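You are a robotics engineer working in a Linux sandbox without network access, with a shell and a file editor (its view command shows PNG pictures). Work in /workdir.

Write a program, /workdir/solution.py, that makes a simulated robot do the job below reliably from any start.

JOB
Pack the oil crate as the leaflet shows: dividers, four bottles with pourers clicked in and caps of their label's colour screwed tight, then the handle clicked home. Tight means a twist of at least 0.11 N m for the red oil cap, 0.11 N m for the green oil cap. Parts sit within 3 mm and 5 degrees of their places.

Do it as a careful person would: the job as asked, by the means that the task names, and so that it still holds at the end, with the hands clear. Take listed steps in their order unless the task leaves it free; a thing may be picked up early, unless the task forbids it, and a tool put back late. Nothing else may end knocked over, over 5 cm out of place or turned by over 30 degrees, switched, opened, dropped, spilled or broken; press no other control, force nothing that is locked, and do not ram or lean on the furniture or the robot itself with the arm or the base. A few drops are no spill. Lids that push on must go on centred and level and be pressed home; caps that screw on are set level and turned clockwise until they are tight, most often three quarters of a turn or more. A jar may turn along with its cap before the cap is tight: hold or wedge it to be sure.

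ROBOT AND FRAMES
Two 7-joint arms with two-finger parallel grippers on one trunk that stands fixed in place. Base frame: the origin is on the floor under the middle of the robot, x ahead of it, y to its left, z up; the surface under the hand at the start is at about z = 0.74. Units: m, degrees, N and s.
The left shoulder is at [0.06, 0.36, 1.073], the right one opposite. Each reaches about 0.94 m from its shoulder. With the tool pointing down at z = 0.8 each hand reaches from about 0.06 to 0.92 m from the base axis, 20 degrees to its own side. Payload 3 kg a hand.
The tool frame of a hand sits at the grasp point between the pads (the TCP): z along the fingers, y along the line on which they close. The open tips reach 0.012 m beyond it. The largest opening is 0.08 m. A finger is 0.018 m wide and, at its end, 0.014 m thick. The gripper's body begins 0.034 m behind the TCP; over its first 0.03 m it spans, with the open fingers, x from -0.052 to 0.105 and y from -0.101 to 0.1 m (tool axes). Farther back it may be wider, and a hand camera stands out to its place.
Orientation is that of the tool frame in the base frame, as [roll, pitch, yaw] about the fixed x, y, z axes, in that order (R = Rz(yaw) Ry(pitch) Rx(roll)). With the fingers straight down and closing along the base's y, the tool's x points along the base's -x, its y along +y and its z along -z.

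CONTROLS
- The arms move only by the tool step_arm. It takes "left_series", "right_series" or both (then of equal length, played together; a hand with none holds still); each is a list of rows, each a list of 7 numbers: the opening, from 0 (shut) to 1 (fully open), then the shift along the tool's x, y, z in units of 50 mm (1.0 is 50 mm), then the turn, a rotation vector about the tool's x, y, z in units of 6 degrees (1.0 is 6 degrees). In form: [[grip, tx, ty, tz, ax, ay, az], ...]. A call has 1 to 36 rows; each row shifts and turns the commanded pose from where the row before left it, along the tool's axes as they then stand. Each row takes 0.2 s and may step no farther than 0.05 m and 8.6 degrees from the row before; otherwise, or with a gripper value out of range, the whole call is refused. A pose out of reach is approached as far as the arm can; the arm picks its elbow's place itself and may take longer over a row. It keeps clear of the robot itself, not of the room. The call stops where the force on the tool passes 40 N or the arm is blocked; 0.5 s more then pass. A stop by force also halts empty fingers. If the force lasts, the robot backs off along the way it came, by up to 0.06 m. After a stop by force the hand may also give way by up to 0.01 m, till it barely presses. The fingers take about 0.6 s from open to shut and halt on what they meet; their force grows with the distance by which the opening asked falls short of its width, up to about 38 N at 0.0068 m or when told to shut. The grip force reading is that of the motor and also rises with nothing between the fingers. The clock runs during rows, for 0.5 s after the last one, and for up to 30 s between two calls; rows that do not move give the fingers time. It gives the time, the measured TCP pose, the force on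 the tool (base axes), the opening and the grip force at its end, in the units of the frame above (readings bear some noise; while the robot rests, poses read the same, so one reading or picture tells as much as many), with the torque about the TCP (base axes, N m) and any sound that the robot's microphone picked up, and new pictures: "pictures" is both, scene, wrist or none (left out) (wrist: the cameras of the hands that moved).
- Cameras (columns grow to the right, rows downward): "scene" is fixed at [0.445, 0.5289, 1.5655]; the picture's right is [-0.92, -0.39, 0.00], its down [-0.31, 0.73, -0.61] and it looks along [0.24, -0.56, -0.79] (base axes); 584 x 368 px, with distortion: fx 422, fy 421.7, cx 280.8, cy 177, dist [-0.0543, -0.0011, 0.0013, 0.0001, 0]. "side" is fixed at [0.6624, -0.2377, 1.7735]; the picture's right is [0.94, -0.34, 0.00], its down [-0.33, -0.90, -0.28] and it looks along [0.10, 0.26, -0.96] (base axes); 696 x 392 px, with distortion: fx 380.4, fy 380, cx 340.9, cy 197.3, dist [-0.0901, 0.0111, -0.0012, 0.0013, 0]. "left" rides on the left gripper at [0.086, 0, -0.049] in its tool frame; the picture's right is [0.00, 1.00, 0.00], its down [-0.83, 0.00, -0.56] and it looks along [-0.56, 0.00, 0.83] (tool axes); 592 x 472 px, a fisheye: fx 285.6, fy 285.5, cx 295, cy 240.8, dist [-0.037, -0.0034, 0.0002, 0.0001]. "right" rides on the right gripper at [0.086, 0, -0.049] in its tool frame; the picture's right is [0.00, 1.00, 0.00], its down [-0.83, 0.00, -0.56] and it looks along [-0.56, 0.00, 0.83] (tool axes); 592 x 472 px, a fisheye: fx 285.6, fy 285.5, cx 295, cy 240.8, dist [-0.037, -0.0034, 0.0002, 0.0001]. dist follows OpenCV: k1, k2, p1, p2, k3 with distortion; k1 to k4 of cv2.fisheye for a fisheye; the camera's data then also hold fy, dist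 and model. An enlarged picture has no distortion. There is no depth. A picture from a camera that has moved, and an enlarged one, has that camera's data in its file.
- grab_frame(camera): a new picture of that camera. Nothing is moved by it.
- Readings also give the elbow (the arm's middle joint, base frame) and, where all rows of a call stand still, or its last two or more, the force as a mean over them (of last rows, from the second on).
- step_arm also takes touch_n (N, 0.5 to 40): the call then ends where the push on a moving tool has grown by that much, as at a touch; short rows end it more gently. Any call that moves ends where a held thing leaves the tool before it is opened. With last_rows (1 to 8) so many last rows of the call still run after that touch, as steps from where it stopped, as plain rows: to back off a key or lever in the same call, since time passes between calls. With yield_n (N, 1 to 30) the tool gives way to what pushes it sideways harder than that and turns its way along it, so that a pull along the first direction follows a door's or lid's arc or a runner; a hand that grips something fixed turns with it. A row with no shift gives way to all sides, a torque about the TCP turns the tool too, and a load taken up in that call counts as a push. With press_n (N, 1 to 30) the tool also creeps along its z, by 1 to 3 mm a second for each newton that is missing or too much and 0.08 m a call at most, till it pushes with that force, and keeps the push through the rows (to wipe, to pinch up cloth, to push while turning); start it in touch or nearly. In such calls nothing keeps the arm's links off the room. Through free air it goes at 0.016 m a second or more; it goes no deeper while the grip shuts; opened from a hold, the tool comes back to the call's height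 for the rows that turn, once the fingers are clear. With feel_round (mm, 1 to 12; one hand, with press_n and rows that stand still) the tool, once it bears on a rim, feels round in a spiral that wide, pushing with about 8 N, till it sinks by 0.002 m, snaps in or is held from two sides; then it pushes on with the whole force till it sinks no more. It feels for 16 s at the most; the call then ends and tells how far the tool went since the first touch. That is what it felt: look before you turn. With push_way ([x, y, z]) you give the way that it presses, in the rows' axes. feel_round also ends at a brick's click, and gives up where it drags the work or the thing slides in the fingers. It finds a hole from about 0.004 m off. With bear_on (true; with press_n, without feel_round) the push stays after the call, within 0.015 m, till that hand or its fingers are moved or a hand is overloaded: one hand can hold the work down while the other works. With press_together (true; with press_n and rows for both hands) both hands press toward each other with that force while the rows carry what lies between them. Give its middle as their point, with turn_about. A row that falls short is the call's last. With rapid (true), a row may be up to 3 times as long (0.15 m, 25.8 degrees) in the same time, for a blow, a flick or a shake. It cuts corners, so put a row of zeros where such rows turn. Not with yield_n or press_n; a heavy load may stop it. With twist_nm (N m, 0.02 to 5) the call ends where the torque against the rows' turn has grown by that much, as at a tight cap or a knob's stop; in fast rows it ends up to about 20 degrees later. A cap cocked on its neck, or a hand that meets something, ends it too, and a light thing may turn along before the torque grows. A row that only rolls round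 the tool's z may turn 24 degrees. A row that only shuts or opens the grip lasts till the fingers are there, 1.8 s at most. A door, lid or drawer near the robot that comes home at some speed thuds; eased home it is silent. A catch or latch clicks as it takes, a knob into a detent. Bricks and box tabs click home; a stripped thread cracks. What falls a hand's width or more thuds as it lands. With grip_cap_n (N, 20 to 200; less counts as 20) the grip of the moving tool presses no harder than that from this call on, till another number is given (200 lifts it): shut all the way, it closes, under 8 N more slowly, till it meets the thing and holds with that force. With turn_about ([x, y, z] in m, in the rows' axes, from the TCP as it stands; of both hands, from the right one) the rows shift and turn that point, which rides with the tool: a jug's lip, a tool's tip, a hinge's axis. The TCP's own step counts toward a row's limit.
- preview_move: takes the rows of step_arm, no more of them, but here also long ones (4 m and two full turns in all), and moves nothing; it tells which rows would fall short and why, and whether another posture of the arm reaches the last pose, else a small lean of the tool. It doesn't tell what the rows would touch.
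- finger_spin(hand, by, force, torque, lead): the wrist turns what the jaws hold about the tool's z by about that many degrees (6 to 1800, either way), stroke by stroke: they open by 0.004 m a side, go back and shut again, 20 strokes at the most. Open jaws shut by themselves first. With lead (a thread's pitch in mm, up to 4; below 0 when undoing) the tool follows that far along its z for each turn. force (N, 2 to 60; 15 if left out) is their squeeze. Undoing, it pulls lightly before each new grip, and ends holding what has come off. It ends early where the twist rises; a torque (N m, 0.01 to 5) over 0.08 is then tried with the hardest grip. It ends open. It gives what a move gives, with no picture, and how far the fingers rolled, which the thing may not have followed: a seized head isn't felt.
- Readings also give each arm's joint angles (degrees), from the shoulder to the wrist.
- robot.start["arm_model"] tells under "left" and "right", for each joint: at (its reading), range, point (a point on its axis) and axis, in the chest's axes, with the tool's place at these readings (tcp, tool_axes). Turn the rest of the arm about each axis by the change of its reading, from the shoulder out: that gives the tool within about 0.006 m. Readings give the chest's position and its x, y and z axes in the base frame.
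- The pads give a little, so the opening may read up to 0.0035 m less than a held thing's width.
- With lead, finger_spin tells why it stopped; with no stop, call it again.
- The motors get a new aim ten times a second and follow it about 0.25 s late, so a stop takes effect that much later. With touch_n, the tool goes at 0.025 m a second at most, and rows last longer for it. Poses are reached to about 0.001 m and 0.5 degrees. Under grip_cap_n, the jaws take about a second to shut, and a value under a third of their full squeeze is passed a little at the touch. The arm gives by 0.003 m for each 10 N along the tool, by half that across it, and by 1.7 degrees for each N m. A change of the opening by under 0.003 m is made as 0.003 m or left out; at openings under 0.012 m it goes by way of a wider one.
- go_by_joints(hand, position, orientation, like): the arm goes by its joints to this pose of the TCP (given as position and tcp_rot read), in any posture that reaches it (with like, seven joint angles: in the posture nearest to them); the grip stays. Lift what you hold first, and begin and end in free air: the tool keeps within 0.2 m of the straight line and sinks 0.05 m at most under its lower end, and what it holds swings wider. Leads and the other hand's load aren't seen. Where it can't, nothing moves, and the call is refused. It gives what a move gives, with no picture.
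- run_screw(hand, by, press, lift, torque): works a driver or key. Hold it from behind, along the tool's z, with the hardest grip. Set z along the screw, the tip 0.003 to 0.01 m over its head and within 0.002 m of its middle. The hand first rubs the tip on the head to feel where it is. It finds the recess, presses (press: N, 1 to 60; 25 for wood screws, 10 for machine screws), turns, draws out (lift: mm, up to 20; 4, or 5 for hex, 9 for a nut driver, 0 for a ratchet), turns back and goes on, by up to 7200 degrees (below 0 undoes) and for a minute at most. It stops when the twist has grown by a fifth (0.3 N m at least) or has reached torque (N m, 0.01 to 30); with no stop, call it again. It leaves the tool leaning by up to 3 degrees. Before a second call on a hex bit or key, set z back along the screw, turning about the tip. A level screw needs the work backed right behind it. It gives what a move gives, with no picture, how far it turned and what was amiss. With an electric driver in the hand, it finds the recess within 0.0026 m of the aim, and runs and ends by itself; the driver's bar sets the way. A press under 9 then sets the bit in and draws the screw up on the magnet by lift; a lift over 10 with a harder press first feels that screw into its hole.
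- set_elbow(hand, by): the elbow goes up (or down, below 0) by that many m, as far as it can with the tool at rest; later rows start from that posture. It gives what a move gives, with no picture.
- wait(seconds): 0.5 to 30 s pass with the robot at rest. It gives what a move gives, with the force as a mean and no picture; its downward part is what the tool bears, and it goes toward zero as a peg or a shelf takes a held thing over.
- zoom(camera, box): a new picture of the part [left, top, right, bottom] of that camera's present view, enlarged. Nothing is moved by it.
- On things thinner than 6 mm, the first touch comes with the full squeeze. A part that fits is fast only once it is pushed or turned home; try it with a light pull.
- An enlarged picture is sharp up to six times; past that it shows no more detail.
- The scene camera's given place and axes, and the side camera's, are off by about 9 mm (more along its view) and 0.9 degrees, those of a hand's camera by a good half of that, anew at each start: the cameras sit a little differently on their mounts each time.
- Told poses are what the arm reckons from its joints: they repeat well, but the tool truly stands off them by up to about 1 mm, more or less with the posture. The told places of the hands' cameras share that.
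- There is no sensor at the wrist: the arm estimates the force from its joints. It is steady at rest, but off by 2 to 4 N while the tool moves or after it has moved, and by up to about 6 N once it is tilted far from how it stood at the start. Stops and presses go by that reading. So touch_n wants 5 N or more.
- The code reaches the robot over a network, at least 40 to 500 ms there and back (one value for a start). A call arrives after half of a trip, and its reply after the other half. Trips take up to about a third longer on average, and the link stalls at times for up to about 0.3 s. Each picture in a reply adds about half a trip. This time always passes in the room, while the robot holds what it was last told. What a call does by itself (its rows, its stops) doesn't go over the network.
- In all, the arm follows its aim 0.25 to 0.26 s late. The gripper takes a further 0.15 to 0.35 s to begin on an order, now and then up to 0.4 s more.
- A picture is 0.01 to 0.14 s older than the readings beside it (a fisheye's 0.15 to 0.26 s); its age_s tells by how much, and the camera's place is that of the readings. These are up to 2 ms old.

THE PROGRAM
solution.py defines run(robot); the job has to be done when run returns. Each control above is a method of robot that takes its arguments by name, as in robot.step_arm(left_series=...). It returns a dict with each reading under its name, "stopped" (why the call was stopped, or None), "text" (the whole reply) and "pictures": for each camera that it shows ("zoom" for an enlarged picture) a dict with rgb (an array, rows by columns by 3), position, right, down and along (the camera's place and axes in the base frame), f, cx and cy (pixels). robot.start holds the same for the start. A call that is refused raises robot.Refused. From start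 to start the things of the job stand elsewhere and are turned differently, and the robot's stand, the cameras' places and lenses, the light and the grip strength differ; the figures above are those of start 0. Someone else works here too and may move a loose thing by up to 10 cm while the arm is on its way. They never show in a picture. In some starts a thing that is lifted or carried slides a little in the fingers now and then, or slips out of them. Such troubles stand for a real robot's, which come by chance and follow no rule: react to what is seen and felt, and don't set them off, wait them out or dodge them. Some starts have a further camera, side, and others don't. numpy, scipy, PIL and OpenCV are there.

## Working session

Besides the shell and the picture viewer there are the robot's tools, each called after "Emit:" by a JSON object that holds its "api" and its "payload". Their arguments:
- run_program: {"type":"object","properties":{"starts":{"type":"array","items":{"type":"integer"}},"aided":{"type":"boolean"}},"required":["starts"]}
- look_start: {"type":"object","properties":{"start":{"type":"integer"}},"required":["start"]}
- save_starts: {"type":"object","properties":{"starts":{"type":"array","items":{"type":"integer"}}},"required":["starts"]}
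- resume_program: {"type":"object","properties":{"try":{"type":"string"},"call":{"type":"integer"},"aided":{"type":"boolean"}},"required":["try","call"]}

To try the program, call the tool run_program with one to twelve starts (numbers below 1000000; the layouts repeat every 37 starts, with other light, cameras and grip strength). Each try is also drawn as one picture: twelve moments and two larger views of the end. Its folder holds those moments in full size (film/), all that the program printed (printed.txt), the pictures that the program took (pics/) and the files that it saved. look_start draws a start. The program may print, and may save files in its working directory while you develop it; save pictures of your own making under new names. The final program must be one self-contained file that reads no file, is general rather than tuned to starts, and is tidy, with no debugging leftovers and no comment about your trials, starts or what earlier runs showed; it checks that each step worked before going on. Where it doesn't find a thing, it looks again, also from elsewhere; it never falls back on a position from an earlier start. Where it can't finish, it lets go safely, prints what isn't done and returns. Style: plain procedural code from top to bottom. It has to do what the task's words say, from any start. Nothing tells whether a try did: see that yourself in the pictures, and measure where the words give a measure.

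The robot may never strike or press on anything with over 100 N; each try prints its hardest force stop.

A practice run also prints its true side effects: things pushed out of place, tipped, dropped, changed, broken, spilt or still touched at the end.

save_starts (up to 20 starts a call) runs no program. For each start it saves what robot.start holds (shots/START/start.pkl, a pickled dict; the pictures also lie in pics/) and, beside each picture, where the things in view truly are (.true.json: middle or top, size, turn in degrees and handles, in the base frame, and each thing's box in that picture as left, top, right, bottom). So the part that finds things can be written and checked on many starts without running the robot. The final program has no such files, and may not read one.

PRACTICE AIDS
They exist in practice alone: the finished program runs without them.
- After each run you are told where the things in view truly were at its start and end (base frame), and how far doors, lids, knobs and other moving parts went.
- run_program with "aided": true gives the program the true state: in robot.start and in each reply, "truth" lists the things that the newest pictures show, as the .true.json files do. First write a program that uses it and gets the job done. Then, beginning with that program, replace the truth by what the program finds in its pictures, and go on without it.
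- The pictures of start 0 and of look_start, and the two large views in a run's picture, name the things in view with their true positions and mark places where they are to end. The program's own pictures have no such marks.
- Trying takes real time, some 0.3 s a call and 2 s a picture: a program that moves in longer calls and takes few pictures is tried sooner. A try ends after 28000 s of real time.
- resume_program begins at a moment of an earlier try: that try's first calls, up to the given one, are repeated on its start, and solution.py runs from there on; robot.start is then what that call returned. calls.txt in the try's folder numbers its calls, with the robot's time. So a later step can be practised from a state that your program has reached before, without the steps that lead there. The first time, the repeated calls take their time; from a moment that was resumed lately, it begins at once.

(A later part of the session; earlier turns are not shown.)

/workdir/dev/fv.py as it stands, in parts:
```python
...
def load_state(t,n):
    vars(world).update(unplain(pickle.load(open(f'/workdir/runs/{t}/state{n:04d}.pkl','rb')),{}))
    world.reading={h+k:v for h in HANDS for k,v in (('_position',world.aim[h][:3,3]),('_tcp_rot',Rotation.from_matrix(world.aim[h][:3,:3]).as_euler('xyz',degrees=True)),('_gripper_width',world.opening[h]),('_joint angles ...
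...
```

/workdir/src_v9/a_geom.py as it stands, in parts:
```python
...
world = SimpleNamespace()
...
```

```bash
cd /workdir && cat dev/hook.py dev/fv.py dev/x9.py dev/t56.py; ls dev
```

```text
# ======== dev hook ========
import pickle,copy,time,traceback,base64
np.set_printoptions(linewidth=220,suppress=True,precision=2)
DEV=SimpleNamespace(n=0,truth={},fits=[],stop=globals().get('STOP_STAGE',9),last=None,t0=time.process_time(),aided=False,events=[],qs=[])
KINDS={'oil gift crate':'crate','slotted divider':'divider','sesame oil bottle':'red bottle','perilla oil bottle':'green bottle','oil pourer':'pourer','red oil cap':'red cap','green oil cap':'green cap','crate handle':'handle'}
def log(*a):
    with open('log.txt','a') as f: print('%d %.0fs'%(DEV.n,world.reading.get('clock',0)),*a,file=f)
def extra(r): return [l[:150].replace('hand out of reach, approached as far as the arm can','SHORT') for l in r['text'].split('\n') if 'out of reach' in l or not l.startswith(('clock','left_','right_','chest','left joints','right joints','left ','right ','stops so far'))]
def nearest_truth(kind,p):
    c=[t for t in (DEV.last or []) if KINDS.get(t['name'])==kind]
    return min(c,key=lambda t:np.linalg.norm(t['centre']-p)) if c else None
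def err(thing):
    t=nearest_truth(thing.kind,middle_of(thing))
    if not t: return ''
    return 'err %s yaw %.1f tilt %.1f/%s'%(((middle_of(thing)-t['centre'])*1e3).round(1),0 if is_round(thing) else wrap(yaw_of(thing.pose)-t['yaw'],180),tilt_of(thing.pose),t['tilt'])
class Spy:
    def __init__(s,r): s.r=r;s.start=r.start;s.Refused=r.Refused
    def __getattr__(s,name):
        def f(**k):
            r=getattr(s.r,name)(**k);DEV.n+=1
            if r.get('pictures'):
                for c,p in r['pictures'].items(): p['ref']=(int(p['rgb'][::7,::7].astype(int).sum()),c)
                if 'truth' in r and name!='zoom': DEV.last=r['truth']
            DEV.text=r.get('text','')
            if name!='preview_move':
                h='left' if 'left_series' in k or k.get('hand')=='left' else 'right'
                e=extra(r);o={a:b for a,b in k.items() if 'series' not in a and a not in('pictures','camera','box')}
                if (e or o) and h+'_position' in r: world.reading['clock']=r['clock'];log('   ',h[0],name if name!='step_arm' else '',o,r[h+'_position'],r[h+'_tcp_rot'],'F',r[h+'_wrist_force'],'w',r[h+'_gripper_width'],*(['T',r[h+'_torque']] if 'twist_nm' in k or name=='finger_spin' else []),[x.replace('the force on the tool changed by as much as was asked','TOUCH').split('; the commanded')[0] for x in e])
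            return r
        return f
_make_view=make_view
def make_view(hand,picture,place,width):
    v=_make_view(hand,picture,place,width);v.ref=(picture.get('ref'),hand,list(place),width);return v
def snapshot(): return copy.deepcopy({k:(v if k!='things' else v) for k,v in vars(world).items() if k not in('robot','reading')})
def plain(o,memo):
    if id(o) in memo: return memo[id(o)]
    if isinstance(o,(Thing,SimpleNamespace)):
        n=memo[id(o)]=SimpleNamespace();n.__dict__.update({k:plain(v,memo) for k,v in vars(o).items()});n.is_thing=isinstance(o,Thing);return n
    if isinstance(o,list): return [plain(x,memo) for x in o]
    if isinstance(o,dict): return {k:plain(v,memo) for k,v in o.items()}
    return o.copy() if isinstance(o,(np.ndarray,set)) else o
def unplain(o,memo):
    if id(o) in memo: return memo[id(o)]
    if isinstance(o,SimpleNamespace):
        n=memo[id(o)]=Thing(None,None) if o.is_thing else SimpleNamespace();n.__dict__.update({k:unplain(v,memo) for k,v in vars(o).items() if k!='is_thing'});return n
    if isinstance(o,list): return [unplain(x,memo) for x in o]
    if isinstance(o,dict): return {k:unplain(v,memo) for k,v in o.items()}
    return o
def state(light=False): return plain({k:v for k,v in vars(world).items() if k not in(('robot','reading','room','fixtures') if light else ('robot','reading'))},{})
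_fit_pose=fit_pose
def fit_pose(thing,views,ranges,spreads,pivot=None):
    r=_fit_pose(thing,views,ranges,spreads,pivot);DEV.q=r[1:];DEV.qs.append(r[1:])
    if thing in world.things and len(views)<=2 and len(DEV.qs)<3:
        with open('fits.pkl','ab') as f: pickle.dump(dict(n=DEV.n,world=state(True),i=world.things.index(thing),views=[v.ref for v in views],args=(ranges,spreads,pivot),result=r,truth=DEV.last),f)
    return r
_locate=locate
def locate(thing,views,*a,**k):
    p=thing.pose.copy();DEV.q=(0,0);DEV.qs=[];ok=_locate(thing,views,*a,**k)
    if len(views)<=2 or not ok: log('  locate',thing.kind,ok,'q %.2f n %d'%max(DEV.qs),'moved',((thing.pose[:3,3]-p[:3,3])*1e3).round(1),err(thing))
    return ok
_measure_grip=measure_grip
def measure_grip(thing,views,*a):
    g=thing.grip.copy();DEV.qs=[];ok=_measure_grip(thing,views,*a);c=thing.grip@inverse(g)
    log('  grip',thing.kind,ok,'q %.2f n %d'%DEV.qs[0],*(['wide %.2f'%max(DEV.qs[1:])[0]] if DEV.qs[1:] else []),'change',(c[:3,3]*1e3).round(1),turn_of(c).round(1),err(thing));return ok
_take=take
def take(plan):
    y,l=angles_of(plan.hand,plan.pick);y2,l2=angles_of(plan.hand,plan.put)
    log('TAKE',plan.hand,plan.thing.kind,plan.pick[:3,3].round(3).tolist(),'yaw %.0f lean %.0f'%(y,np.linalg.norm(l)),'->',getattr(plan,'seat',None) and 'seat' or 'table',plan.put[:3,3].round(3).tolist(),'yaw %.0f lean %.0f cost %.1f'%(y2,np.linalg.norm(l2),plan.cost))
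    _take(plan);log('  width',width_of(plan.hand),'J',plan.hand[0],world.reading[plan.hand+'_joint angles'])
_ease=ease_in
def ease_in(hand,goal,entry,within):
    DEV.w=[];ok=_ease(hand,goal,entry,within);log('  EASE',held_by(hand).kind,ok,'h %.1f'%(height_over(hand,goal)*1e3),'J',hand[0],world.reading[hand+'_joint angles'],'wiggles',DEV.w);return ok
_home=is_home
def is_home(hand,seat):
    ok=_home(hand,seat);c=nearest_truth('crate',middle_of(world.crate));log('  HOME',seat.kind,ok,((middle_of(seat.part)-apply(seat_pose(seat),SHAPES[seat.kind].middle))*1e3).round(1),c and (c['centre'][:2],c['yaw']));return ok
_wiggle=wiggle
def wiggle(hand):
    z=tool_of(hand)[2,3];_wiggle(hand);DEV.w.append('%.4f>%.1f'%(z,(z-tool_of(hand)[2,3])*1e3))
_inspect=inspect
def inspect(thing,*a):
    DEV.qs=[];_inspect(thing,*a);t=world.things[-1];log('INSPECT',t.kind,middle_of(t).round(3).tolist(),'q %.2f'%max(DEV.qs)[0],err(t))
_can=can_reach
def can_reach(hand,*g):
    r=_can(hand,*g)
    if not r: log('  cannot reach',DEV.text[:200])
    return r
_stock=take_stock
def take_stock(views):
    m=_stock(views);log('STOCK missing',m,[(t.kind,middle_of(t).round(3).tolist(),round(tilt_of(t.pose))) for t in world.things if not t.seat and (5<tilt_of(t.pose)<175+9*is_round(t) or abs(cloud_of(t)[:,2].min()-level_at(middle_of(t)))>.002)]);return m
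_Tinit=Trouble.__init__
DEV.troubles=0
def _ti(s,m): _Tinit(s,m);log('TROUBLE',m);DEV.troubles+=1
Trouble.__init__=_ti
class Stop(BaseException): pass
_work_on=work_on
def work_on(seats):
    pickle.dump(state(),open('state%04d.pkl'%DEV.n,'wb'));log('STATE stage',seats[0].stage,'cpu %.0f'%(time.process_time()-DEV.t0))
    if seats[0].stage>=DEV.stop or DEV.troubles>=globals().get('MAXT',9): raise Stop()
    _work_on(seats)
_begin=begin
def begin(robot):
    _begin(robot)
    if globals().get('RESUME'):
        DEV.n=RESUME[0];vars(world).update(unplain(pickle.loads(base64.b64decode(RESUME[1])),{}))
        world.failed_picks=getattr(world,'failed_picks',[])
        for x in world.seats: x.done=getattr(x,'done',bool(x.part))
        real=look_over_table;g=globals()
        def once(): g['look_over_table']=real
        if not globals().get('RELOOK'): g['look_over_table']=once
        else: world.aim={h:tool_of(h) for h in HANDS}
def verdict(robot):
    T={}
    for c in ('scene','side','left','right'):
        try: r=robot.grab_frame(camera=c)
        except Exception: continue
        for t in r.get('truth',[]): T[t['name'],tuple(t['centre'])]=t
    T=list(T.values());C=[t for t in T if t['name']=='oil gift crate']
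    if not C: return
    back=inverse(upright(*C[0]['centre'][:2],.74,C[0]['yaw']));out=[]
    Z={'divider':36,'bottle':72,'pourer':138.5,'cap':139,'handle':116}
    for t in T:
        k=KINDS.get(t['name'],t['name']);f=k.split()[-1]
        if f not in Z: continue
        p=apply(back,t['centre'])*1e3;e=np.r_[abs(p[:2])-(27.25 if f in('bottle','pourer','cap') else 0),p[2]-Z[f]]
        y=0 if f in('cap','pourer') else wrap(t['yaw']-C[0]['yaw'],90 if f=='divider' else 180)
        if abs(e).max()>2.4 or abs(y)>3.5 or 2.5<t['tilt']<177.5: out.append('%s %s y%.0f t%s'%(k,e.round(0),y,t['tilt']) if abs(e).max()<25 else k+' OUT')
    log('VERDICT',len(T),out);print('VERDICT',len(T),out if len(out)<5 else len(out))
_run=run
def run(robot):
    robot=Spy(robot);DEV.last=robot.start.get('truth')
    try: _run(robot)
    except Stop: pass
    except Exception: log(traceback.format_exc());print(traceback.format_exc()[-600:])
    if 'truth' in robot.start: verdict(robot)
_call=call
DEV.seen={}
def call(control,**k):
    r=_call(control,**k)
    if 'truth' in r and r.get('pictures') and control!='zoom':
        for t in world.things:
            x=nearest_truth(t.kind,middle_of(t))
            if x and not t.seat and 0.012<np.linalg.norm(x['centre']-middle_of(t))<.13 and DEV.seen.get(id(t))!=tuple(x['centre']) and (t.holder or not any(np.linalg.norm(x['centre']-middle_of(o))<.008 for o in world.things)):
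                DEV.seen[id(t)]=tuple(x['centre']);log('TRUTH',t.kind,t.holder,'off by',((x['centre']-middle_of(t))*1e3).round(),'tilt',x['tilt'])
    return r
_pass_on=pass_on
def pass_on(plan):
    log('PASS',plan.thing.kind,'by',plan.passing.hand,'w %.1f'%(width_of(plan.passing.hand)*1e3));_pass_on(plan)
_plan_slide=plan_slide
def plan_slide(thing):
    p=_plan_slide(thing);log('SLIDE',thing.kind,p and ((p.way*1e3).round(),round(float(p.cost),1),[b.kind for b in p.blockers]));return p
_drag=drag_crate
def drag_crate():
    p=world.crate.pose;r=_drag();log('DRAG',r,((world.crate.pose-p)[:2,3]*1e3).round(),'turn %.0f'%wrap(yaw_of(world.crate.pose)-yaw_of(p)));return r
"""replay of logged fits: load(try) -> records; setup(rec) -> thing, views"""
from base import *
import json,base
def load(t):
    R=[]
    with open(f'/workdir/runs/{t}/fits.pkl','rb') as f:
        while True:
            try: R.append(pickle.load(f));R[-1]['try']=t
            except EOFError: return R
def unplain(o,memo):
    if id(o) in memo: return memo[id(o)]
    if isinstance(o,SimpleNamespace):
        n=memo[id(o)]=Thing(None,None) if o.is_thing else SimpleNamespace();n.__dict__.update({k:unplain(v,memo) for k,v in vars(o).items() if k!='is_thing'});return n
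    if isinstance(o,list): return [unplain(x,memo) for x in o]
    if isinstance(o,dict): return {k:unplain(v,memo) for k,v in o.items()}
    return o
INDEX={}
def picture(t,n,c):
    if (t,c) not in INDEX:
        INDEX[t,c]={int(cv2.imread(f)[::7,::7].astype(int).sum()):f[:-4] for f in glob.glob(f'/workdir/runs/{t}/pics/*_{c}.png')}
    b=INDEX[t,c].get(n) or f'/workdir/runs/{t}/pics/{n:03d}_{c}';p=json.load(open(b+'.json'));p['rgb']=cv2.imread(b+'.png')[...,::-1].copy();return p
def setup(r):
    vars(world).update(unplain(r['world'],{}));vs=[]
    for (n,c),h,place,w in r['views']:
        p=picture(r['try'],n,c);v=make_view(h,p,place,w);v.rgb=p['rgb'];vs.append(v)
    return world.things[r['i']],vs
def kind(r): return r['world']['things'][r['i']].kind
def held(r): return bool(r['world']['things'][r['i']].holder)
def apply_result(t,res):
    if t.holder: t.grip=res[0]
    else: t.pose=res[0]
def show(recs,out='a',cols=4,size=460,refit=False):
    ims=[];lab=[]
    for r in recs:
        t,vs=setup(r);res=fit_pose(t,vs,*r['args']) if refit else r['result'];apply_result(t,res)
        ims.append(overlay(vs[-1],t,None,size));lab.append('%s %d %s q%.2f'%(r['try'][-7:],r['n'],t.kind,res[1]))
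    montage(ims,cols,f'/workdir/view/{out}.png',None,lab)
if __name__=='__main__':
    recs=[]
    for a in sys.argv[1:]:
        t,ns=a.split(':');recs+=[r for r in load(t) if r['n'] in map(int,ns.split(','))]
    show(recs)
def load_state(t,n):
    vars(world).update(unplain(pickle.load(open(f'/workdir/runs/{t}/state{n:04d}.pkl','rb')),{}))
    world.reading={h+k:v for h in HANDS for k,v in (('_position',world.aim[h][:3,3]),('_tcp_rot',Rotation.from_matrix(world.aim[h][:3,:3]).as_euler('xyz',degrees=True)),('_gripper_width',world.opening[h]),('_joint angles',[0,0,0,0,0,0,-45]))}
def view_of(t,n,h,w=.08,cam=None):
    b=f'/workdir/runs/{t}/pics/{n:03d}_{cam or h}';p=json.load(open(b+'.json'));p['rgb']=cv2.imread(b+'.png')[...,::-1].copy()
    R=np.column_stack([p['right'],p['down'],p['along']])@NOMINAL_MOUNT[:3,:3].T
    return make_view(h,p,np.array(p['position'])-R@NOMINAL_MOUNT[:3,3],w)
def surveys(t):
    ns=sorted(int(f.split('/')[-1][:-9]) for f in glob.glob(f'/workdir/runs/{t}/pics/*_left.png'))
    import os
    ns=[n for n in ns if n and os.path.exists(f'/workdir/runs/{t}/pics/{n:03d}_right.png')]
    return [ns[k:k+5] for k in range(0,len(ns),5)]
def survey_views(t,k): return [view_of(t,n,h) for n in surveys(t)[k] for h in HANDS]
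# forced slip-out
import random
X=SimpleNamespace(count=None,n=0,done=False)
_begin9=begin
def begin(robot):
    _begin9(robot);rng=random.Random(int(robot.start['left_position'][0]*1e4)+int(robot.start['pictures']['left']['rgb'].sum()))
    X.fam=rng.choice(FAMS);X.which=rng.choice({'divider':(1,2),'bottle':(1,2,3)}.get(X.fam,(1,)));X.k=rng.randrange(2,KMAX)
    X.done=bool(globals().get('RESUME'))
    if not X.done and not globals().get('STOP_STAGE'): DEV.stop={'divider':2,'bottle':3,'crate':2,'pourer':4,'cap':5}.get(X.fam,9)
_take9=take
def take(plan):
    _take9(plan)
    if family(plan.thing)==X.fam and not X.done and not (X.fam=='divider' and not hasattr(plan,'seat')):
        X.n+=1
        if X.n==X.which: X.count=0;X.hand=plan.hand;X.w=plan.width
_play9=play
def play(series,pictures='none',**o):
    if X.count is not None and X.hand in series:
        rows=[list(r) for r in series[X.hand]]
        if X.count+len(rows)>X.k or o:
            k=0 if o else X.k-X.count;rows+=still(X.hand,6)
            for r in rows[k:k+3]: r[0]=min(1,(X.w+.012)/.08)
            log('FORCED SLIP',X.fam,X.which,'row',X.k);X.count=None;X.done=True;series={X.hand:rows}
        else: X.count+=len(rows)
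    return _play9(series,pictures,**o)
from fv import *
import re
if len(sys.argv)>2: exec(open(sys.argv[2]).read())
ims=[];lab=[]
for s in eval(sys.argv[1]):
    t=s if isinstance(s,str) else '061_start%d'%s
    L=open(f'/workdir/runs/{t}/log.txt').read()
    n=int(re.search(r'(\d+) \d+s FORCED',L).group(1))
    st=max(k for k in [int(f[-8:-4]) for f in glob.glob(f'/workdir/runs/{t}/state*')] if k<=n)
    ks=[k for k,x in enumerate(surveys(t)) if x[0]>n and len(x)==5]
    truth=[(r['n'],x) for r in load(t) if r['n']>n for x in r['truth'] if x['name']=='crate handle']
    for k in ks[:2]:
        load_state(t,st);forget([x for x in world.things if x.kind=='handle'][0])
        vs=survey_views(t,k);t0=time.process_time()
        Q=[]
        import base
        _acc=base.accept
        def acc(fits,least):
            Q[:]=fits if len(fits)>1 else Q+list(fits);return _acc(fits,least)
        base.accept=acc;f=find_missing(vs,'handle');base.accept=_acc
        tr=[x for m,x in truth if m>=surveys(t)[k][0]][:1]
        print(t[-3:],k,'%.0fs'%(time.process_time()-t0),'true',[(x['centre'],x['tilt']) for x in tr],'found',[(middle_of(x).round(3).tolist(),round(tilt_of(x.pose))) for x in f],[(round(float(q),2),round(tilt_of(x.pose)),middle_of(x)[:2].round(2).tolist()) for x,q in sorted([y for y in Q if y[0]],key=lambda y:-y[1])[:3]],flush=True)
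        if f: ims+=[overlay(v,f[0],None,220) for v in (nearest_views(f[0],vs,2)*2)[:2]];lab+=[t[-3:]]*2
montage(ims,8,'/workdir/view/a%s.png'%(sys.argv[3] if sys.argv[3:] else ''),None,lab)
base.py
cal0.py
cal1.py
cal2.py
cal3.py
cal4.py
cal5.py
col0.py
col1.py
dv.py
e0.py
fall.py
fb.py
fc.py
fd.py
fing.pkl
fv.py
fz.py
hook.py
mounts.pkl
mounts2.pkl
ms.pkl
plan_map.py
pv.py
t1.py
t10.py
t11.py
t12.py
t13.py
t14.py
t15.py
t16.py
t17.py
t18.py
t19.py
t2.py
t20.py
t21.py
t22.py
t23.py
t24.py
t25.py
t26.py
t27.py
t28.py
t29.py
t3.py
t30.py
t31.py
t32.py
t4.py
t40.py
t41.py
t42.py
t43.py
t44.py
t45.py
t46.py
t47.py
t48.py
t49.py
t5.py
t50.py
t51.py
t52.py
t53.py
t54.py
t55.py
t56.py
t57.py
t58.py
t6.py
t7.py
t8.py
t9.py
x1.py
x10.py
x11.py
x12.py
x13.py
x14.py
x15.py
x2.py
x3.py
x4.py
x5.py
x6.py
x7.py
x8.py
x9.py
```

```bash
cd /workdir && cat src/a_geom.py src/b_view.py
```

```text
"""Packs the oil crate: dividers, bottles, pourers, caps, then the handle.

The hand cameras are calibrated on the fingers and the crate. Parts are found by
colour in several views and measured by fitting their edges, before each grip and
again in the hand. Each step is checked by depth, force and sight. Units: m, degrees.
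"""
from contextlib import suppress
from dataclasses import dataclass
from itertools import product
from types import SimpleNamespace

import cv2
import numpy as np
from scipy.spatial import cKDTree
from scipy.spatial.transform import Rotation

HANDS = ("left", "right")
SHOULDER = {"left": np.array([0.06, 0.36, 1.073]), "right": np.array([0.06, -0.36, 1.073])}
TABLE = 0.74
TRAY = TABLE + 0.005
UP = np.array([0.0, 0.0, 1.0])

# All that the program knows while it runs; run() fills it.
world = SimpleNamespace()


@dataclass(eq=False)
class Thing:
    kind: str
    pose: np.ndarray
    holder: str = None          # the hand that holds it
    grip: np.ndarray = None     # its pose in the axes of that hand's tool
    origin: np.ndarray = None   # its pose before it was last taken
    seat: object = None         # where it is packed


def amended(record, **changes):
    return SimpleNamespace(**{**vars(record), **changes})


# ---------------------------------------------------------------- poses

def vec(*values):
    return np.array(values, float)


def heading(yaw):
    return vec(np.cos(np.radians(yaw)), np.sin(np.radians(yaw)), 0)


def bearing(v):
    return np.degrees(np.arctan2(v[1], v[0]))


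def wrap(angle, period=360):
    return (angle + period / 2) % period - period / 2


def frame(place=(0, 0, 0), turn=(0, 0, 0)):
    """A 4 x 4 pose from a place and a rotation vector in degrees."""
    pose = np.eye(4)
    pose[:3, :3] = Rotation.from_rotvec(np.radians(turn)).as_matrix()
    pose[:3, 3] = place
    return pose


def frames(places, turns):
    poses = np.tile(np.eye(4), (len(places), 1, 1))
    poses[:, :3, :3], poses[:, :3, 3] = turns.as_matrix(), places
    return poses


def upright(x, y, z, yaw=0.0):
    return frame((x, y, z), (0, 0, yaw))


def inverse(pose):
    return np.linalg.inv(pose)


def apply(pose, points):
    return np.asarray(points) @ pose[:3, :3].T + pose[:3, 3]


def shifted(pose, by):
    return frame(by) @ pose


def turn_of(pose):
    return np.degrees(Rotation.from_matrix(pose[:3, :3]).as_rotvec())


def turn_between(first, second):
    """The shortest turn from one direction to another, as a rotation vector."""
    axis = np.cross(first, second)
    return axis / (np.linalg.norm(axis) + 1e-12) * np.degrees(np.arccos(np.clip(first @ second, -1, 1)))


def tilt_of(pose):
    return np.degrees(np.arccos(np.clip(pose[2, 2], -1, 1)))


def slant_of(pose):
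    return min(tilt_of(pose), 180 - tilt_of(pose))


def yaw_of(pose):
    return bearing(pose[:3, 0])


def apart(a, b):
    """Level distance between the places of two poses."""
    return np.linalg.norm(a[:2, 3] - b[:2, 3])


def grid(*axes):
    return np.stack(np.meshgrid(*axes, indexing="ij"), -1).reshape(-1, len(axes))


def span(half, step):
    count = round(half / step)
    return np.arange(-count, count + 1) * step


# ---------------------------------------------------------------- shapes of the parts

def prism(polygon, low, high, tint, pose=np.eye(4), smooth=False):
    """A convex solid: a polygon in mm, counter-clockwise, drawn out along z."""
    polygon, low, high = np.array(polygon) / 1000, low / 1000, high / 1000
    count = len(polygon)
    sides = np.roll(polygon, -1, axis=0) - polygon
    normals = np.c_[sides[:, 1], -sides[:, 0], np.zeros(count)]
    normals = np.vstack([normals / np.linalg.norm(normals, axis=1)[:, None], -UP, UP]) @ pose[:3, :3].T
    foot = apply(pose, np.c_[polygon, np.full(count, low)])
    top = apply(pose, np.c_[polygon, np.full(count, high)])
    edges = []
    for i in range(count):
        j = (i + 1) % count
        edges += [(foot[i], foot[j], normals[i], normals[-2], False),
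                  (top[i], top[j], normals[i], normals[-1], False),
                  (foot[j], top[j], normals[i], normals[j], smooth)]
    offsets = (normals * np.vstack([foot, foot[:1], top[:1]])).sum(1)
    return SimpleNamespace(normals=normals, offsets=offsets, edges=edges, tint=tint, corners=np.vstack([foot, top]))


def block(xs, ys, zs, tint=None, pose=np.eye(4)):
    (x0, x1), (y0, y1) = sorted(xs), sorted(ys)
    return prism([(x0, y0), (x1, y0), (x1, y1), (x0, y1)], *sorted(zs), tint, pose)


def drum(radius, low, high, tint, pose=np.eye(4)):
    return prism([radius * heading(a)[:2] for a in np.arange(0, 360, 15)], low, high, tint, pose, True)


def rounded(half, radius, low, high, tint):
    polygon = [(half - radius) * 2 ** 0.5 * heading(45 + k)[:2] + radius * heading(k + a)[:2]
               for k in (0, 90, 180, 270) for a in (0, 30, 60, 90)]
    return prism(polygon, low, high, tint, smooth=True)


def depth_in(solid, points):
    return (solid.offsets - points @ solid.normals.T).min(-1)


def shape(solids, step):
    """Samples the edges of some solids, and fills them with points; solids without a tint show no edge."""
    rows, tints = [], []
    for solid in solids:
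        for a, b, first, second, smooth in solid.edges if solid.tint else ():
            length = np.linalg.norm(b - a)
            count = max(1, round(length / step), min(4, int(length / 0.0012)) * (len(solid.edges) < 20))
            points = a + ((np.arange(count) + 0.5) / count)[:, None] * (b - a)
            for other in solids:
                if other is not solid and other.tint:
                    points = points[depth_in(other, points) < -1e-5]
            rows += [np.r_[point, (b - a) / length, first, second, smooth] for point in points]
            tints += [solid.tint] * len(points)
    rows = np.array(rows)
    corners = np.vstack([solid.corners for solid in solids])
    low, high = corners.min(0), corners.max(0)
    cloud = grid(*[np.linspace(a + 1e-4, b - 1e-4, int((b - a) / 0.009) + 2) for a, b in zip(low, high)])
    cloud = cloud[np.any([depth_in(solid, cloud) > 0 for solid in solids], axis=0)]
    return SimpleNamespace(solids=solids, points=rows[:, :3], tangents=rows[:, 3:6],
                           faces=(rows[:, 6:9], rows[:, 9:12]), smooth=rows[:, 12] > 0,
                           tints=np.array(tints), main_tint=max(sorted(set(tints) - {"any"}), key=tints.count),
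                           low=low, high=high, middle=(low + high) / 2,
                           hull=block(*1000 * np.array([low, high]).T), cloud=np.vstack([cloud, corners]))


def crate_shape():
    """The sockets lie on its x axis."""
    solids = [block((-52, 52), (-52, 52), (0, 8))]
    for k in range(4):
        side = upright(0, 0, 0, 90 * k)
        solids += [block((51.2, 60), (3.1, 60), (0, 66), "pine", side),
                   block((51.2, 60), (-51.2, -3.1), (0, 66), "pine", side),
                   block((54.9, 60), (-3.1, 3.1), (0, 66), "pine", side)]
        if k % 2 == 0:
            solids += [block((67, 70.5), (-14.3, 14.3), (31, 60), "brass", side),
                       block((60, 67), (10.3, 14.3), (31, 60), "brass", side),
                       block((60, 67), (-14.3, -10.3), (31, 60), "brass", side)]
    return shape(solids, 0.005)


def divider_shape():
    """The slot opens toward its z axis."""
    half = [(3, 0), (54, 0), (54, 56), (5, 56), (3, 54)]
    halves = [prism(half, -2.5, 2.5, "pine", upright(0, 0, 0, yaw) @ frame(turn=(90, 0, 0))) for yaw in (0, 180)]
    return shape(halves + [block((-3, 3), (-2.5, 2.5), (0, 28), "pine")], 0.005)


def bottle_shape(colour):
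    """The white labels face along its y axis."""
    labels = [block((-17, 17), (side * 22, side * 23.3), (40.5, 70.5), "any") for side in (1, -1)]
    return shape([rounded(22.5, 8, 0, 98, None), drum(15, 98, 112, None), drum(12.4, 112, 128, "glass"),
                  drum(8, 128.02, 128.04, "any"), rounded(23, 8, 28, 80, colour)] + labels, 0.004)


def cap_shape(colour):
    """Its glossy ends mirror the room; the mouth tells the lower one."""
    return shape([drum(12.25, -0.04, -0.02, "any"), drum(16, 0, 0.5, "any"), drum(16, 0.5, 29, colour),
                  drum(15.4, 29, 30, "any")], 0.004)


def handle_shape():
    bar = frame((0, 0, 0.15), (0, 90, 0))
    return shape([block((60.5, 66), (-9, 9), (0, 160), "walnut"), block((-66, -60.5), (-9, 9), (0, 160), "walnut"),
                  drum(6.5, -60.5, 60.5, "walnut", bar)], 0.005)


SHAPES = {
    "crate": crate_shape(),
    "divider": divider_shape(),
    "red bottle": bottle_shape("red"),
    "green bottle": bottle_shape("green"),
    "pourer": shape([drum(6.2, 0, 1.5, None), drum(7.7, 1.5, 9, "white"), drum(11.4, 9, 12, "white"),
                     drum(6.6, 12, 23, "white"), drum(3, 23.02, 23.04, "any")], 0.003),
    "red cap": cap_shape("red"),
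    "green cap": cap_shape("green"),
    "handle": handle_shape(),
}


# ---------------------------------------------------------------- pictures

NOMINAL_MOUNT = frame((0.086, 0, -0.049), (0, -34.2, 0)) @ frame(turn=(0, 0, 90))

# Straight edges of one finger in the tool's axes, from its pad's face, in mm.
FINGER_EDGES = np.array([
    [9.16, 9.4, 6.41, 9.29, 9.35, -2.83], [5.43, 8.07, -6.46, -4.68, 8.04, -6.53],
    [-8.2, 6.41, -6.3, -8.2, 1.87, -6.2], [8.55, 11.28, 9.56, 8.55, 2.15, 9.56],
    [9.19, 14.31, 6.6, 9.3, 14.3, -1.83], [9.84, 16.43, -8.41, 10.83, 22.9, -19.71],
    [11.02, 25.12, -25.31, 11.1, 25.09, -31.1], [-8.18, 9.37, -9.53, -9.32, 14.47, -17.98]]) / 1000
PALM_EDGE = np.array([[14.8, -60, -35.1, 14.8, 60, -35.1]]) / 1000


def make_view(hand, picture, place, width):
    """A picture as logarithmic brightness and two hues, with the pose of the tool that took it."""
    axes = np.column_stack([picture["right"], picture["down"], picture["along"]])
    tool = frame(place)
    tool[:3, :3] = Rotation.from_matrix(axes @ NOMINAL_MOUNT[:3, :3].T).as_matrix()
    mix = np.array([[0.33, 1, 0], [0.45, -1, 1], [0.22, 0, -1]], np.float32)
    image = cv2.GaussianBlur(np.log(picture["rgb"].astype(np.float32) + 20) @ mix, (0, 0), 0.8)
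    return SimpleNamespace(hand=hand, image=image, tool=tool, width=width, maps={},
                           focal=vec(picture["f"], picture.get("fy", picture["f"])),
                           middle=vec(picture["cx"], picture["cy"]),
                           lens=picture["dist"] if picture.get("model") == "fisheye" else None)


def camera_of(view):
    return view.tool @ world.mount[view.hand]


def pixels(view, points):
    """Where points given in the camera's axes show in its picture."""
    if view.lens is None:
        scale = 1 / np.maximum(points[..., 2], 1e-4)
    else:
        radius = np.hypot(points[..., 0], points[..., 1]) + 1e-9
        angle = np.arctan2(radius, points[..., 2])
        scale = angle * np.polyval([*view.lens[3::-1], 1], angle * angle) / radius
    return view.middle + view.focal * points[..., :2] * scale[..., None]


def project(view, points):
    return pixels(view, apply(inverse(camera_of(view)), points))


def in_picture(view, spots):
    rows, columns = view.image.shape[:2]
    inside = (spots.min(-1) > 5) & (spots[..., 0] < columns - 6) & (spots[..., 1] < rows - 6)
    return inside if view.lens is None else inside & (np.linalg.norm(spots - view.middle, axis=-1) < 282)


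def sample(image, spots):
    rows = spots.reshape(len(spots), -1, 2).astype(np.float32, copy=False)
    values = cv2.remap(image, rows, None, cv2.INTER_LINEAR, borderMode=cv2.BORDER_REPLICATE)
    return values.reshape(spots.shape[:-1] + image.shape[2:])


def hidden(eye, points, solids):
    """Which points lie behind one of the solids, seen from the eye."""
    rays = points - eye
    reach = 1 - 0.0006 / np.linalg.norm(rays, axis=1)
    behind = np.zeros(len(points), bool)
    for solid in solids:
        room, speed = solid.offsets - 5e-5 - solid.normals @ eye, rays @ solid.normals.T
        steps = room / np.where(abs(speed) < 1e-12, 1e-12, speed)
        enter = np.where(speed <= -1e-12, steps, 0).max(1)
        behind |= enter < np.minimum(np.where(speed > -1e-12, steps, 1).min(1), reach)
    return behind


def hand_solids(width):
    half = 500 * width
    solids = [block((-34, 22), (-105, 105), (-130, -33))]
    for side in (1, -1):
        solids += [block((-10, 10), (side * half, side * (half + 16)), (-8, 11)),
                   block((-12, 12), (side * (half + 7), side * (half + 27)), (-34, -8))]
    return solids


def behind_hand(view, points):
    return hidden(world.mount[view.hand][:3, 3], apply(inverse(view.tool), points), hand_solids(view.width))
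```

```bash
cd /workdir && python - <<'E'
import re
p='dev/hook.py';s=open(p).read()
s=s.replace("world.failed_picks=getattr(world,'failed_picks',[])","world.failed_picks=getattr(world,'failed_picks',[]);world.dropped=getattr(world,'dropped',[])")
open(p,'w').write(s)
p='dev/fv.py';s=open(p).read()
s=s.replace("def load_state(t,n):\n","def load_state(t,n):\n    world.dropped=[]\n")
open(p,'w').write(s)
E
cat dev/base.py dev/t57.py dev/t58.py; grep -n "failed_picks" dev/fz.py; cat src/h_look.py
```

```text
import sys,pickle,time,glob
sys.path.insert(0,'/workdir/tools')
from mont import montage
for f in sorted(glob.glob('/workdir/src/[a-z]_*.py')): exec(compile(open(f).read(),f,'exec'))
np.set_printoptions(linewidth=200,suppress=True,precision=3)
SS=[0,1,2,3,4,6,7,8,9,10,11,12]
_mv=make_view
def make_view(h,p,*a):
    v=_mv(h,p,*a);v.rgb=p['rgb'];return v
def kind_of(t):
    n=t['name']
    if 'divider' in n: return 'divider'
    return {'oil gift crate':'crate','sesame oil bottle':'red bottle','perilla oil bottle':'green bottle','oil pourer':'pourer','red oil cap':'red cap','green oil cap':'green cap','crate handle':'handle'}[n]
def true_things(T):
    out={}
    for t in T:
        k=kind_of(t);out[k,tuple(t['centre'])]=SimpleNamespace(kind=k,pose=upright(*t['centre'][:2],t['foot_top_z'][0],t['yaw']),tilt=t['tilt'],packed=False,centre=np.array(t['centre']),state='loose',holder=None)
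        if k=='divider' and t['tilt']>170: o=out[k,tuple(t['centre'])];o.pose=o.pose@resting(k,(180,0,0))
    return list(out.values())
def survey_set(s):
    d=pickle.load(open(f'/workdir/runs/014_start{s}/survey.pkl','rb'))
    return [make_view(v[0],v[1],v[2],.08) for v in d['views']],true_things(d['truth'][-16:] if 0 else d['truth']),d
def bgr(v,g=.8): return (255*(v.rgb[...,::-1]/255.)**g).astype(np.uint8).copy()
def dots(im,uv,col=(255,0,255),r=14):
    for u in uv:
        if abs(u).max()<2000: cv2.circle(im,(int(u[0]*16),int(u[1]*16)),r,col,-1,cv2.LINE_AA,4)
    return im
def quick_setup(s,views):
    MS=pickle.load(open('/workdir/dev/ms.pkl','rb'));world.mount={};world.wood={}
    G=grid(np.arange(.58,.9,.01),np.arange(-.5,.45,.01),[.74])
    for h in HANDS:
        m=MS[s,h];M=frame(turn=np.degrees(m[3:]))@NOMINAL_MOUNT;M[:3,3]=NOMINAL_MOUNT[:3,3]+m[:3];world.mount[h]=M
        c=np.vstack([sample(v.image,project(v,G))[in_picture(v,project(v,G))&~behind_hand(v,G)] for v in views if v.hand==h]);k=(c[:,0]>4.65)&(c[:,2]>.12)&(c[:,2]<.5)&(c[:,1]>0)&(c[:,1]<.3);world.wood[h]=np.median(c[k],0)

def calib(views,T=None):
    world.mount={h:NOMINAL_MOUNT.copy() for h in HANDS};world.wood={h:np.zeros(3,np.float32) for h in HANDS};world.things=[];q=[]
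    for h in HANDS:
        vs=[v for v in views if v.hand==h];q.append(calibrate_on_fingers(h,vs));measure_wood(h,vs)
    return q
def overlay(v,t,size=None,out=300):
    pose=pose_in(t,v);e=outline(v,t,pose);rel=inverse(camera_of(v))@pose
    if len(e.points)<3: return np.zeros((out,out,3),np.uint8)
    off,w,n=nearest_edge(e,rel,1.5);uv=pixels(v,apply(rel,e.points));good=w*ramp(abs(off),2,1)
    c=(uv.min(0)+uv.max(0))/2;h=size or np.ptp(uv,axis=0).max()/2+12;k=out/2/h
    im=cv2.warpAffine(bgr(v),np.array([[k,0,out/2-k*c[0]],[0,k,out/2-k*c[1]]]),(out,out),flags=cv2.INTER_CUBIC);u=(uv-c)*k+out/2
    dots(im,u[good>.5],(255,255,0));dots(im,u[good<=.5],(255,0,255));return im
def full_calib(views):
    q=calib(views);c=[judge('crate',p,views) for p in guesses('crate',views,AREA,1)][0][0];world.crate=c;world.things=[c]
    for h in HANDS: calibrate_on_crate(h,[v for v in views if v.hand==h])
    c.pose,_=fit_resting(c,nearest_views(c,views,4),0,2)
from fv import *
import re
ims=[]
for s,k,p in ((158,2,(.926,-.354,.758)),(159,2,(.885,-.339,.83))):
    t='061_start%d'%s
    L=open(f'/workdir/runs/{t}/log.txt').read()
    n=int(re.search(r'(\d+) \d+s FORCED',L).group(1))
    st=max(k for k in [int(f[-8:-4]) for f in glob.glob(f'/workdir/runs/{t}/state*')] if k<=n)
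    load_state(t,st);forget([x for x in world.things if x.kind=='handle'][0]);vs=survey_views(t,k)
    for poses in guesses('handle',vs,AREA,9):
        x,q=judge('handle',[a for p_ in poses for a in look_alikes('handle',p_)],vs)
        print(s,len(poses),x and (middle_of(x).round(3),round(tilt_of(x.pose)),round(float(q),2),round(float(fit_freely(x,nearest_views(x,vs,5))),2),round(tilt_of(x.pose))))
    for v in [v for v in vs if v.hand=='right'][:4]:
        c=project(v,np.array([p]))[0];im=cv2.getRectSubPix(bgr(v,.7),(240,240),tuple(map(float,c)));ims.append(cv2.resize(im,(330,330)))
cv2.imwrite('/workdir/view/a.png',np.vstack([np.hstack(ims[:4]),np.hstack(ims[4:])]))
from fv import *
import re,base
def ff(thing,views,seq):
    for ranges in seq:
        pivot = thing.pose @ frame(SHAPES[thing.kind].middle)
        thing.pose, quality, count = fit_pose(thing, views, ranges, (0.005, 0.005, 0.005, 5, 5, 5), pivot)
    return quality * min(1, count / 30) - 0.06
A=[(.005,.005,.005,0,0,0),(0,0,0,8,8,12),(0,)*6]
B=[(.016,.016,.016,0,0,0),(0,0,0,8,8,12),(0,)*6]
C=[(.016,.016,.016,0,0,0),(0,0,0,14,8,12),(.008,.008,.008,0,0,0),(0,0,0,8,8,8),(0,)*6]
for s,k,p in [((158,2,(.926,-.354,.758)),(159,2,(.885,-.339,.83)))[int(sys.argv[1])]]:
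    t='061_start%d'%s
    L=open(f'/workdir/runs/{t}/log.txt').read()
    n=int(re.search(r'(\d+) \d+s FORCED',L).group(1))
    st=max(k for k in [int(f[-8:-4]) for f in glob.glob(f'/workdir/runs/{t}/state*')] if k<=n)
    load_state(t,st);h=[x for x in world.things if x.kind=='handle'][0];forget(h);vs=survey_views(t,k)
    model=SHAPES['handle'];masked=[unexplained(v,{'walnut'}) for v in vs]
    places=list(likely_places(masked,model,AREA,8));print(np.array(places).round(2).tolist())
    bred=[breed_pose(model, nearest_views(Thing('handle', frame(pl - model.middle)), masked, 5) or masked, pl) for pl in places+[middle_of(h)+.02*UP]]
    for pose,sc in bred+[(h.pose,0)]:
        out=[]
        if np.linalg.norm(apply(pose,model.middle)-p)<.08:
          for seq in A,B,C:
            x=Thing('handle',pose);q=ff(x,nearest_views(x,vs,5),seq);out.append((round(float(q),2),middle_of(x).round(3).tolist(),round(tilt_of(x.pose))))
        print(s,round(float(sc),2),apply(pose,model.middle).round(3),round(tilt_of(pose)),out)
61:    t,n=S[sorted(S)[seed%len(S)]];load_state(t,n);world.failed_picks=[];sync()


# ---------------------------------------------------------------- keeping track of things

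# Poses of the right hand for looking over the table (x, y, yaw, lean); the left hand mirrors them.
SURVEY = [(0.66, -0.34, -75, (0, 0, 0)), (0.60, -0.32, 0, (0, 15, 0)), (0.80, -0.32, 0, (0, -12, 0)),
          (0.70, -0.28, 80, (15, 0, 0)), (0.76, -0.32, 170, (0, 0, 0))]

# How far a held thing is searched for, and how far it is likely to have slid: shifts and turns in the tool's axes.
# A held divider is seen only edge-on, which tells too little.
GRIP_RANGES = {"bottle": (0, 0, 0.003, 3, 8, 6), "pourer": (0.003, 0, 0.002, 0, 12, 0), "cap": (0.003, 0, 0, 0, 10, 0),
               "handle": (0.006, 0, 0, 8, 5, 0), "pinch": (0.006, 0, 0.003, 8, 10, 0)}
GRIP_SPREADS = {"bottle": (0.001, 0.0003, 0.001, 1, 2, 3), "pourer": (0.001, 0.0003, 0.001, 1, 3, 0),
                "cap": (0.001, 0.0003, 0.0002, 1, 3, 0), "handle": (0.002, 0.0003, 0.001, 4, 2, 0.5),
                "pinch": (0.003, 0.0005, 0.002, 3, 4, 1)}


def survey(attempt):
    """Pictures of the table from both hands; each further attempt takes them from other places."""
    aside = 0.06 * heading(137 * attempt) * (attempt > 0)
    views = []
    for x, y, yaw, lean in SURVEY:
        goals = {"right": tool_pose(vec(x, y, 1.03) + aside, yaw, lean),
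                 "left": tool_pose(vec(x, -0.14 - y, 1.03) + aside, -yaw, vec(*lean) * (-1, 1, 1))}
        series = {hand: rows_through(hand, [within_reach(hand, goals[hand])], 0.045) + still(hand, 2) for hand in HANDS}
        pictures = play(series, "wrist")["pictures"]
        views += [view_from(hand, pictures[hand]) for hand in HANDS]
    return views


def parent_of(seat):
    return seat.below.part if seat.below else world.crate


def seat_pose(seat):
    return parent_of(seat).pose @ seat.pose


def cloud_in(seat):
    return apply(seat_pose(seat), SHAPES[seat.kind].cloud)


def open_seats():
    """The seats of the present step that still need work."""
    seats = [seat for seat in world.seats if not seat.done]
    return [seat for seat in seats if seat.stage == seats[0].stage]


def loose_things():
    return [thing for thing in world.things if thing is not world.crate and not thing.seat]


def relocate(thing, pose):
    """Notes a thing's new pose, and that of all that is packed in it."""
    change = pose @ inverse(thing.pose)
    for other in world.things:
        if other.seat and parent_of(other.seat) is thing:
            relocate(other, change @ other.pose)
    thing.pose = pose


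def forget(thing):
    world.things.remove(thing)
    if thing.seat:
        thing.seat.part = None


def put_on_level(thing):
    """Sets the height of a loose thing by the surface on which it rests."""
    points = cloud_of(thing)
    lowest = points[:, 2].min()
    gap = level_at(points[points[:, 2] < lowest + 0.002].mean(0)) - lowest
    if abs(gap) < (0.008 if is_round(thing) else 0.004):
        relocate(thing, shifted(thing.pose, gap * UP))


def locate(thing, views, shift, turn, rise, least=FAIR_FIT):
    """Measures a resting thing anew close to where it was; tells whether it is there."""
    pose, quality = fit_resting(thing, views, shift, turn, rise)
    if quality < CLEAR_FIT[family(thing)] and not thing.seat:
        wider = fit_resting(thing, views, 2.5 * shift, 2.5 * turn, rise)
        pose, quality = max((pose, quality + 0.03), wider, key=lambda fit: fit[1])
    if quality > least[family(thing)]:
        relocate(thing, pose)
    return quality > least[family(thing)]


def check_crate(view):
    if not locate(world.crate, [view], 0.006, 4, 0.001):
        raise Trouble("the crate isn't where it was")


def measure_grip(thing, views, sort=None):
    """Measures how a thing sits in the fingers; tells whether it was seen."""
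    sort, before = sort or family(thing), thing.grip
    ranges, spreads = vec(*GRIP_RANGES[sort]), vec(*GRIP_SPREADS[sort])

    def fit_from(slip):
        thing.grip = slip @ before
        grip, quality, count = fit_pose(thing, views, ranges, spreads, np.eye(4))
        return quality * min(1, count / 20), grip

    quality, grip = fit_from(np.eye(4))
    if quality < max(0.56, CLEAR_FIT[family(thing)]):
        ranges[2], spreads[[0, 2]] = 0.003, 0.002
        asides = [0] if ranges[0] else span(0.005, 0.005)
        slips = [frame((aside, 0, sunk), (0, pitch, 0))
                 for aside, sunk, pitch in grid(asides, 0.005 + span(0.01, 0.005), span(14, 14))]
        quality, grip = max([(quality + 0.1, grip), *map(fit_from, slips)], key=lambda fit: fit[0])
    thing.grip = grip if quality > 0.45 else before
    thing.pose = tool_of(thing.holder) @ thing.grip
    return quality > 0.45


def calibrate(views):
    """Finds out how the hand cameras sit and see, and finds the crate on the way."""
    own = {hand: [view for view in views if view.hand == hand] for hand in HANDS}
    for hand in HANDS:
        calibrate_on_fingers(hand, own[hand])
        measure_wood(hand, own[hand])
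    if find_missing(views, "crate"):
        world.crate = world.things[0]
        for hand in HANDS:
            calibrate_on_crate(hand, own[hand])


def find_crate_again(views):
    """Looks for a crate that has been moved, with all that is in it; tells whether it was found."""
    crate, things = world.crate, world.things
    world.things = [thing for thing in things if thing.holder]
    found = find_missing(views, "crate")
    world.things = things
    if found:
        turn = wrap(yaw_of(found[0].pose) - yaw_of(crate.pose), 180)
        relocate(crate, upright(*found[0].pose[:3, 3], yaw_of(crate.pose) + turn))
    return bool(found) and locate(crate, nearest_views(crate, views, 4), 0.004, 3, 0.002)


def has_strayed(hand, limit=60):
    """Tells of an empty arm whether its elbow has wandered far from the usual posture, in which it reads truest."""
    return abs(world.reading[hand + "_joint angles"][2]) > limit and not held_by(hand)


def send_home(hand):
    home = tool_pose(HOME[hand], 0)
    play({hand: rows_through(hand, route(hand, home))})
    if has_strayed(hand, 25) and tool_of(hand)[2, 3] > 1.02:
        with suppress(world.robot.Refused):
            call("go_by_joints", hand=hand, position=list(HOME[hand]), orientation=[180, 0, 180], like=USUAL_POSTURE)
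    if not is_at(hand, home, 0.01, 5):
        move(hand, *route(hand, home))


def make_way_for(hand):
    for either in HANDS:
        if has_strayed(either) or either in world.busy - {hand}:
            send_home(either)
    world.busy = {hand}


def close_view(hand, place, turn):
    """A picture from as close over a place as there is room, with the wrist turned this far from its middle."""
    poses = [within_reach(hand, tool_pose(place + rise * UP, middle_yaw(hand, place) + turn))
             for rise in np.arange(0.06, 0.25, 0.02)]
    points = obstacles()[0]
    clear = (pose for pose in poses if gaps_to_hand(apply(inverse(pose), points), FULL_OPENING).min() > 0.02)
    return look(hand, *route(hand, next(clear, poses[-1])))


def inspect(thing, earlier_views=()):
    """Looks closely at how a thing rests near its place: from two sides, then from others till it is made out."""
    place = middle_of(thing)
    hand, area = "left" if place[1] > -0.05 else "right", area_around(place, 0.06 + SHAPES[thing.kind].high[2] / 2)
    make_way_for(hand)
    world.opening[hand] = FULL_OPENING
    for turns in ((-50, 50), (115, 15), (-15, -115)):
        views = [close_view(hand, place, turn) for turn in turns]
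        forget(thing)
        if is_round(thing):
            found = find_missing(views, thing.kind, area)
        else:
            found = accept(fallen_fits([*views, *earlier_views], thing.kind, area, [thing.pose]), GOOD_FIT)
        if found:
            put_on_level(found[0])
            return
        world.things.append(thing)
    forget(thing)
    raise Trouble(f"the {thing.kind} can't be made out")


def find_in_seat(seat, views):
    """Looks whether a missing part has dropped into this seat."""
    thing, fits = Thing(seat.kind, None, seat=seat), []
    for height in (0, 0.005, 0.01, 0.015):
        thing.pose = shifted(seat_pose(seat), height * UP)
        fits.append(fit_resting(thing, nearest_views(thing, views, 4), 0.002, 2, 0.003))
    thing.pose, quality = max(fits, key=lambda fit: fit[1])
    if quality > GOOD_FIT[family(thing)]:
        seat.part = thing
        world.things.append(thing)


def tell_dividers_apart(views):
    """Settles which way up the standing dividers are; where their slots hardly show, as the open seats want them."""
    dividers = [thing for thing in loose_things() if thing.kind == "divider" and slant_of(thing.pose) < 20]
    wanted = {tilt_of(seat.pose) > 90 for seat in world.seats if seat.kind == "divider" and not seat.part}
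    fits = []
    for divider in dividers:
        fits.append([])
        for pose in (divider.pose, turned_in_place("divider", divider.pose, (180, 0, 0))):
            divider.pose = pose
            fits[-1].append(fit_resting(divider, nearest_views(divider, views, 8), 0, 0))

    def merit(choice):
        return sum(quality for _, quality in choice) + 0.05 * len(wanted & {tilt_of(pose) > 90 for pose, _ in choice})

    for divider, (pose, _) in zip(dividers, max(product(*fits), key=merit)):
        divider.pose = pose


def take_stock(views):
    """Brings the list of things up to date; returns the kinds that are still missing."""
    world.trays = find_trays(views, cells_of(AREA)) or world.trays
    if not (locate(world.crate, nearest_views(world.crate, views, 4), 0.008, 8, 0.002) or find_crate_again(views)):
        return ["crate"]
    unsure = []
    for thing in world.things:
        if thing is not world.crate and not (thing.seat and thing.seat.done):
            least = FAIR_FIT if thing.seat else CLEAR_FIT
            if not locate(thing, nearest_views(thing, views, 4), 0.008, 8, 0.002, least):
                unsure.append(thing)
    for thing in unsure:
        forget(thing)
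    for seat in open_seats():
        if not seat.part and missing_count(seat.kind):
            find_in_seat(seat, views)
    for kind in COUNTS:
        find_missing(views, kind, hints=[thing.pose for thing in unsure + world.dropped[-1:] if thing.kind == kind])
    tell_dividers_apart(views)
    for thing in world.things:
        if not thing.seat:
            put_on_level(thing)
    return [kind for kind in COUNTS if missing_count(kind)]


def look_over_table():
    for hand in HANDS:
        world.opening[hand] = FULL_OPENING
        lift(hand, max(0, 1.03 - tool_of(hand)[2, 3]))
    for hand in filter(has_strayed, HANDS):
        send_home(hand)
    world.busy = set(HANDS)
    for attempt in range(4):
        views = survey(attempt)
        if not world.crate:
            calibrate(views)
        missing = take_stock(views) if world.crate else ["crate"]
        if not missing:
            break
    else:
        raise Trouble("can't find: " + ", ".join(missing))
    if not world.stands:
        world.stands = [(thing.pose.copy(), *STANDS[thing.kind]) for thing in world.things if thing.kind in STANDS]
    map_table(views)
    for thing in list(world.things):
        leans = not is_round(thing) and slant_of(thing.pose) > (12 if thing.kind == "divider" else 0.1)
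        if not thing.seat and (is_toppled(thing) or leans):
            inspect(thing, views)
```

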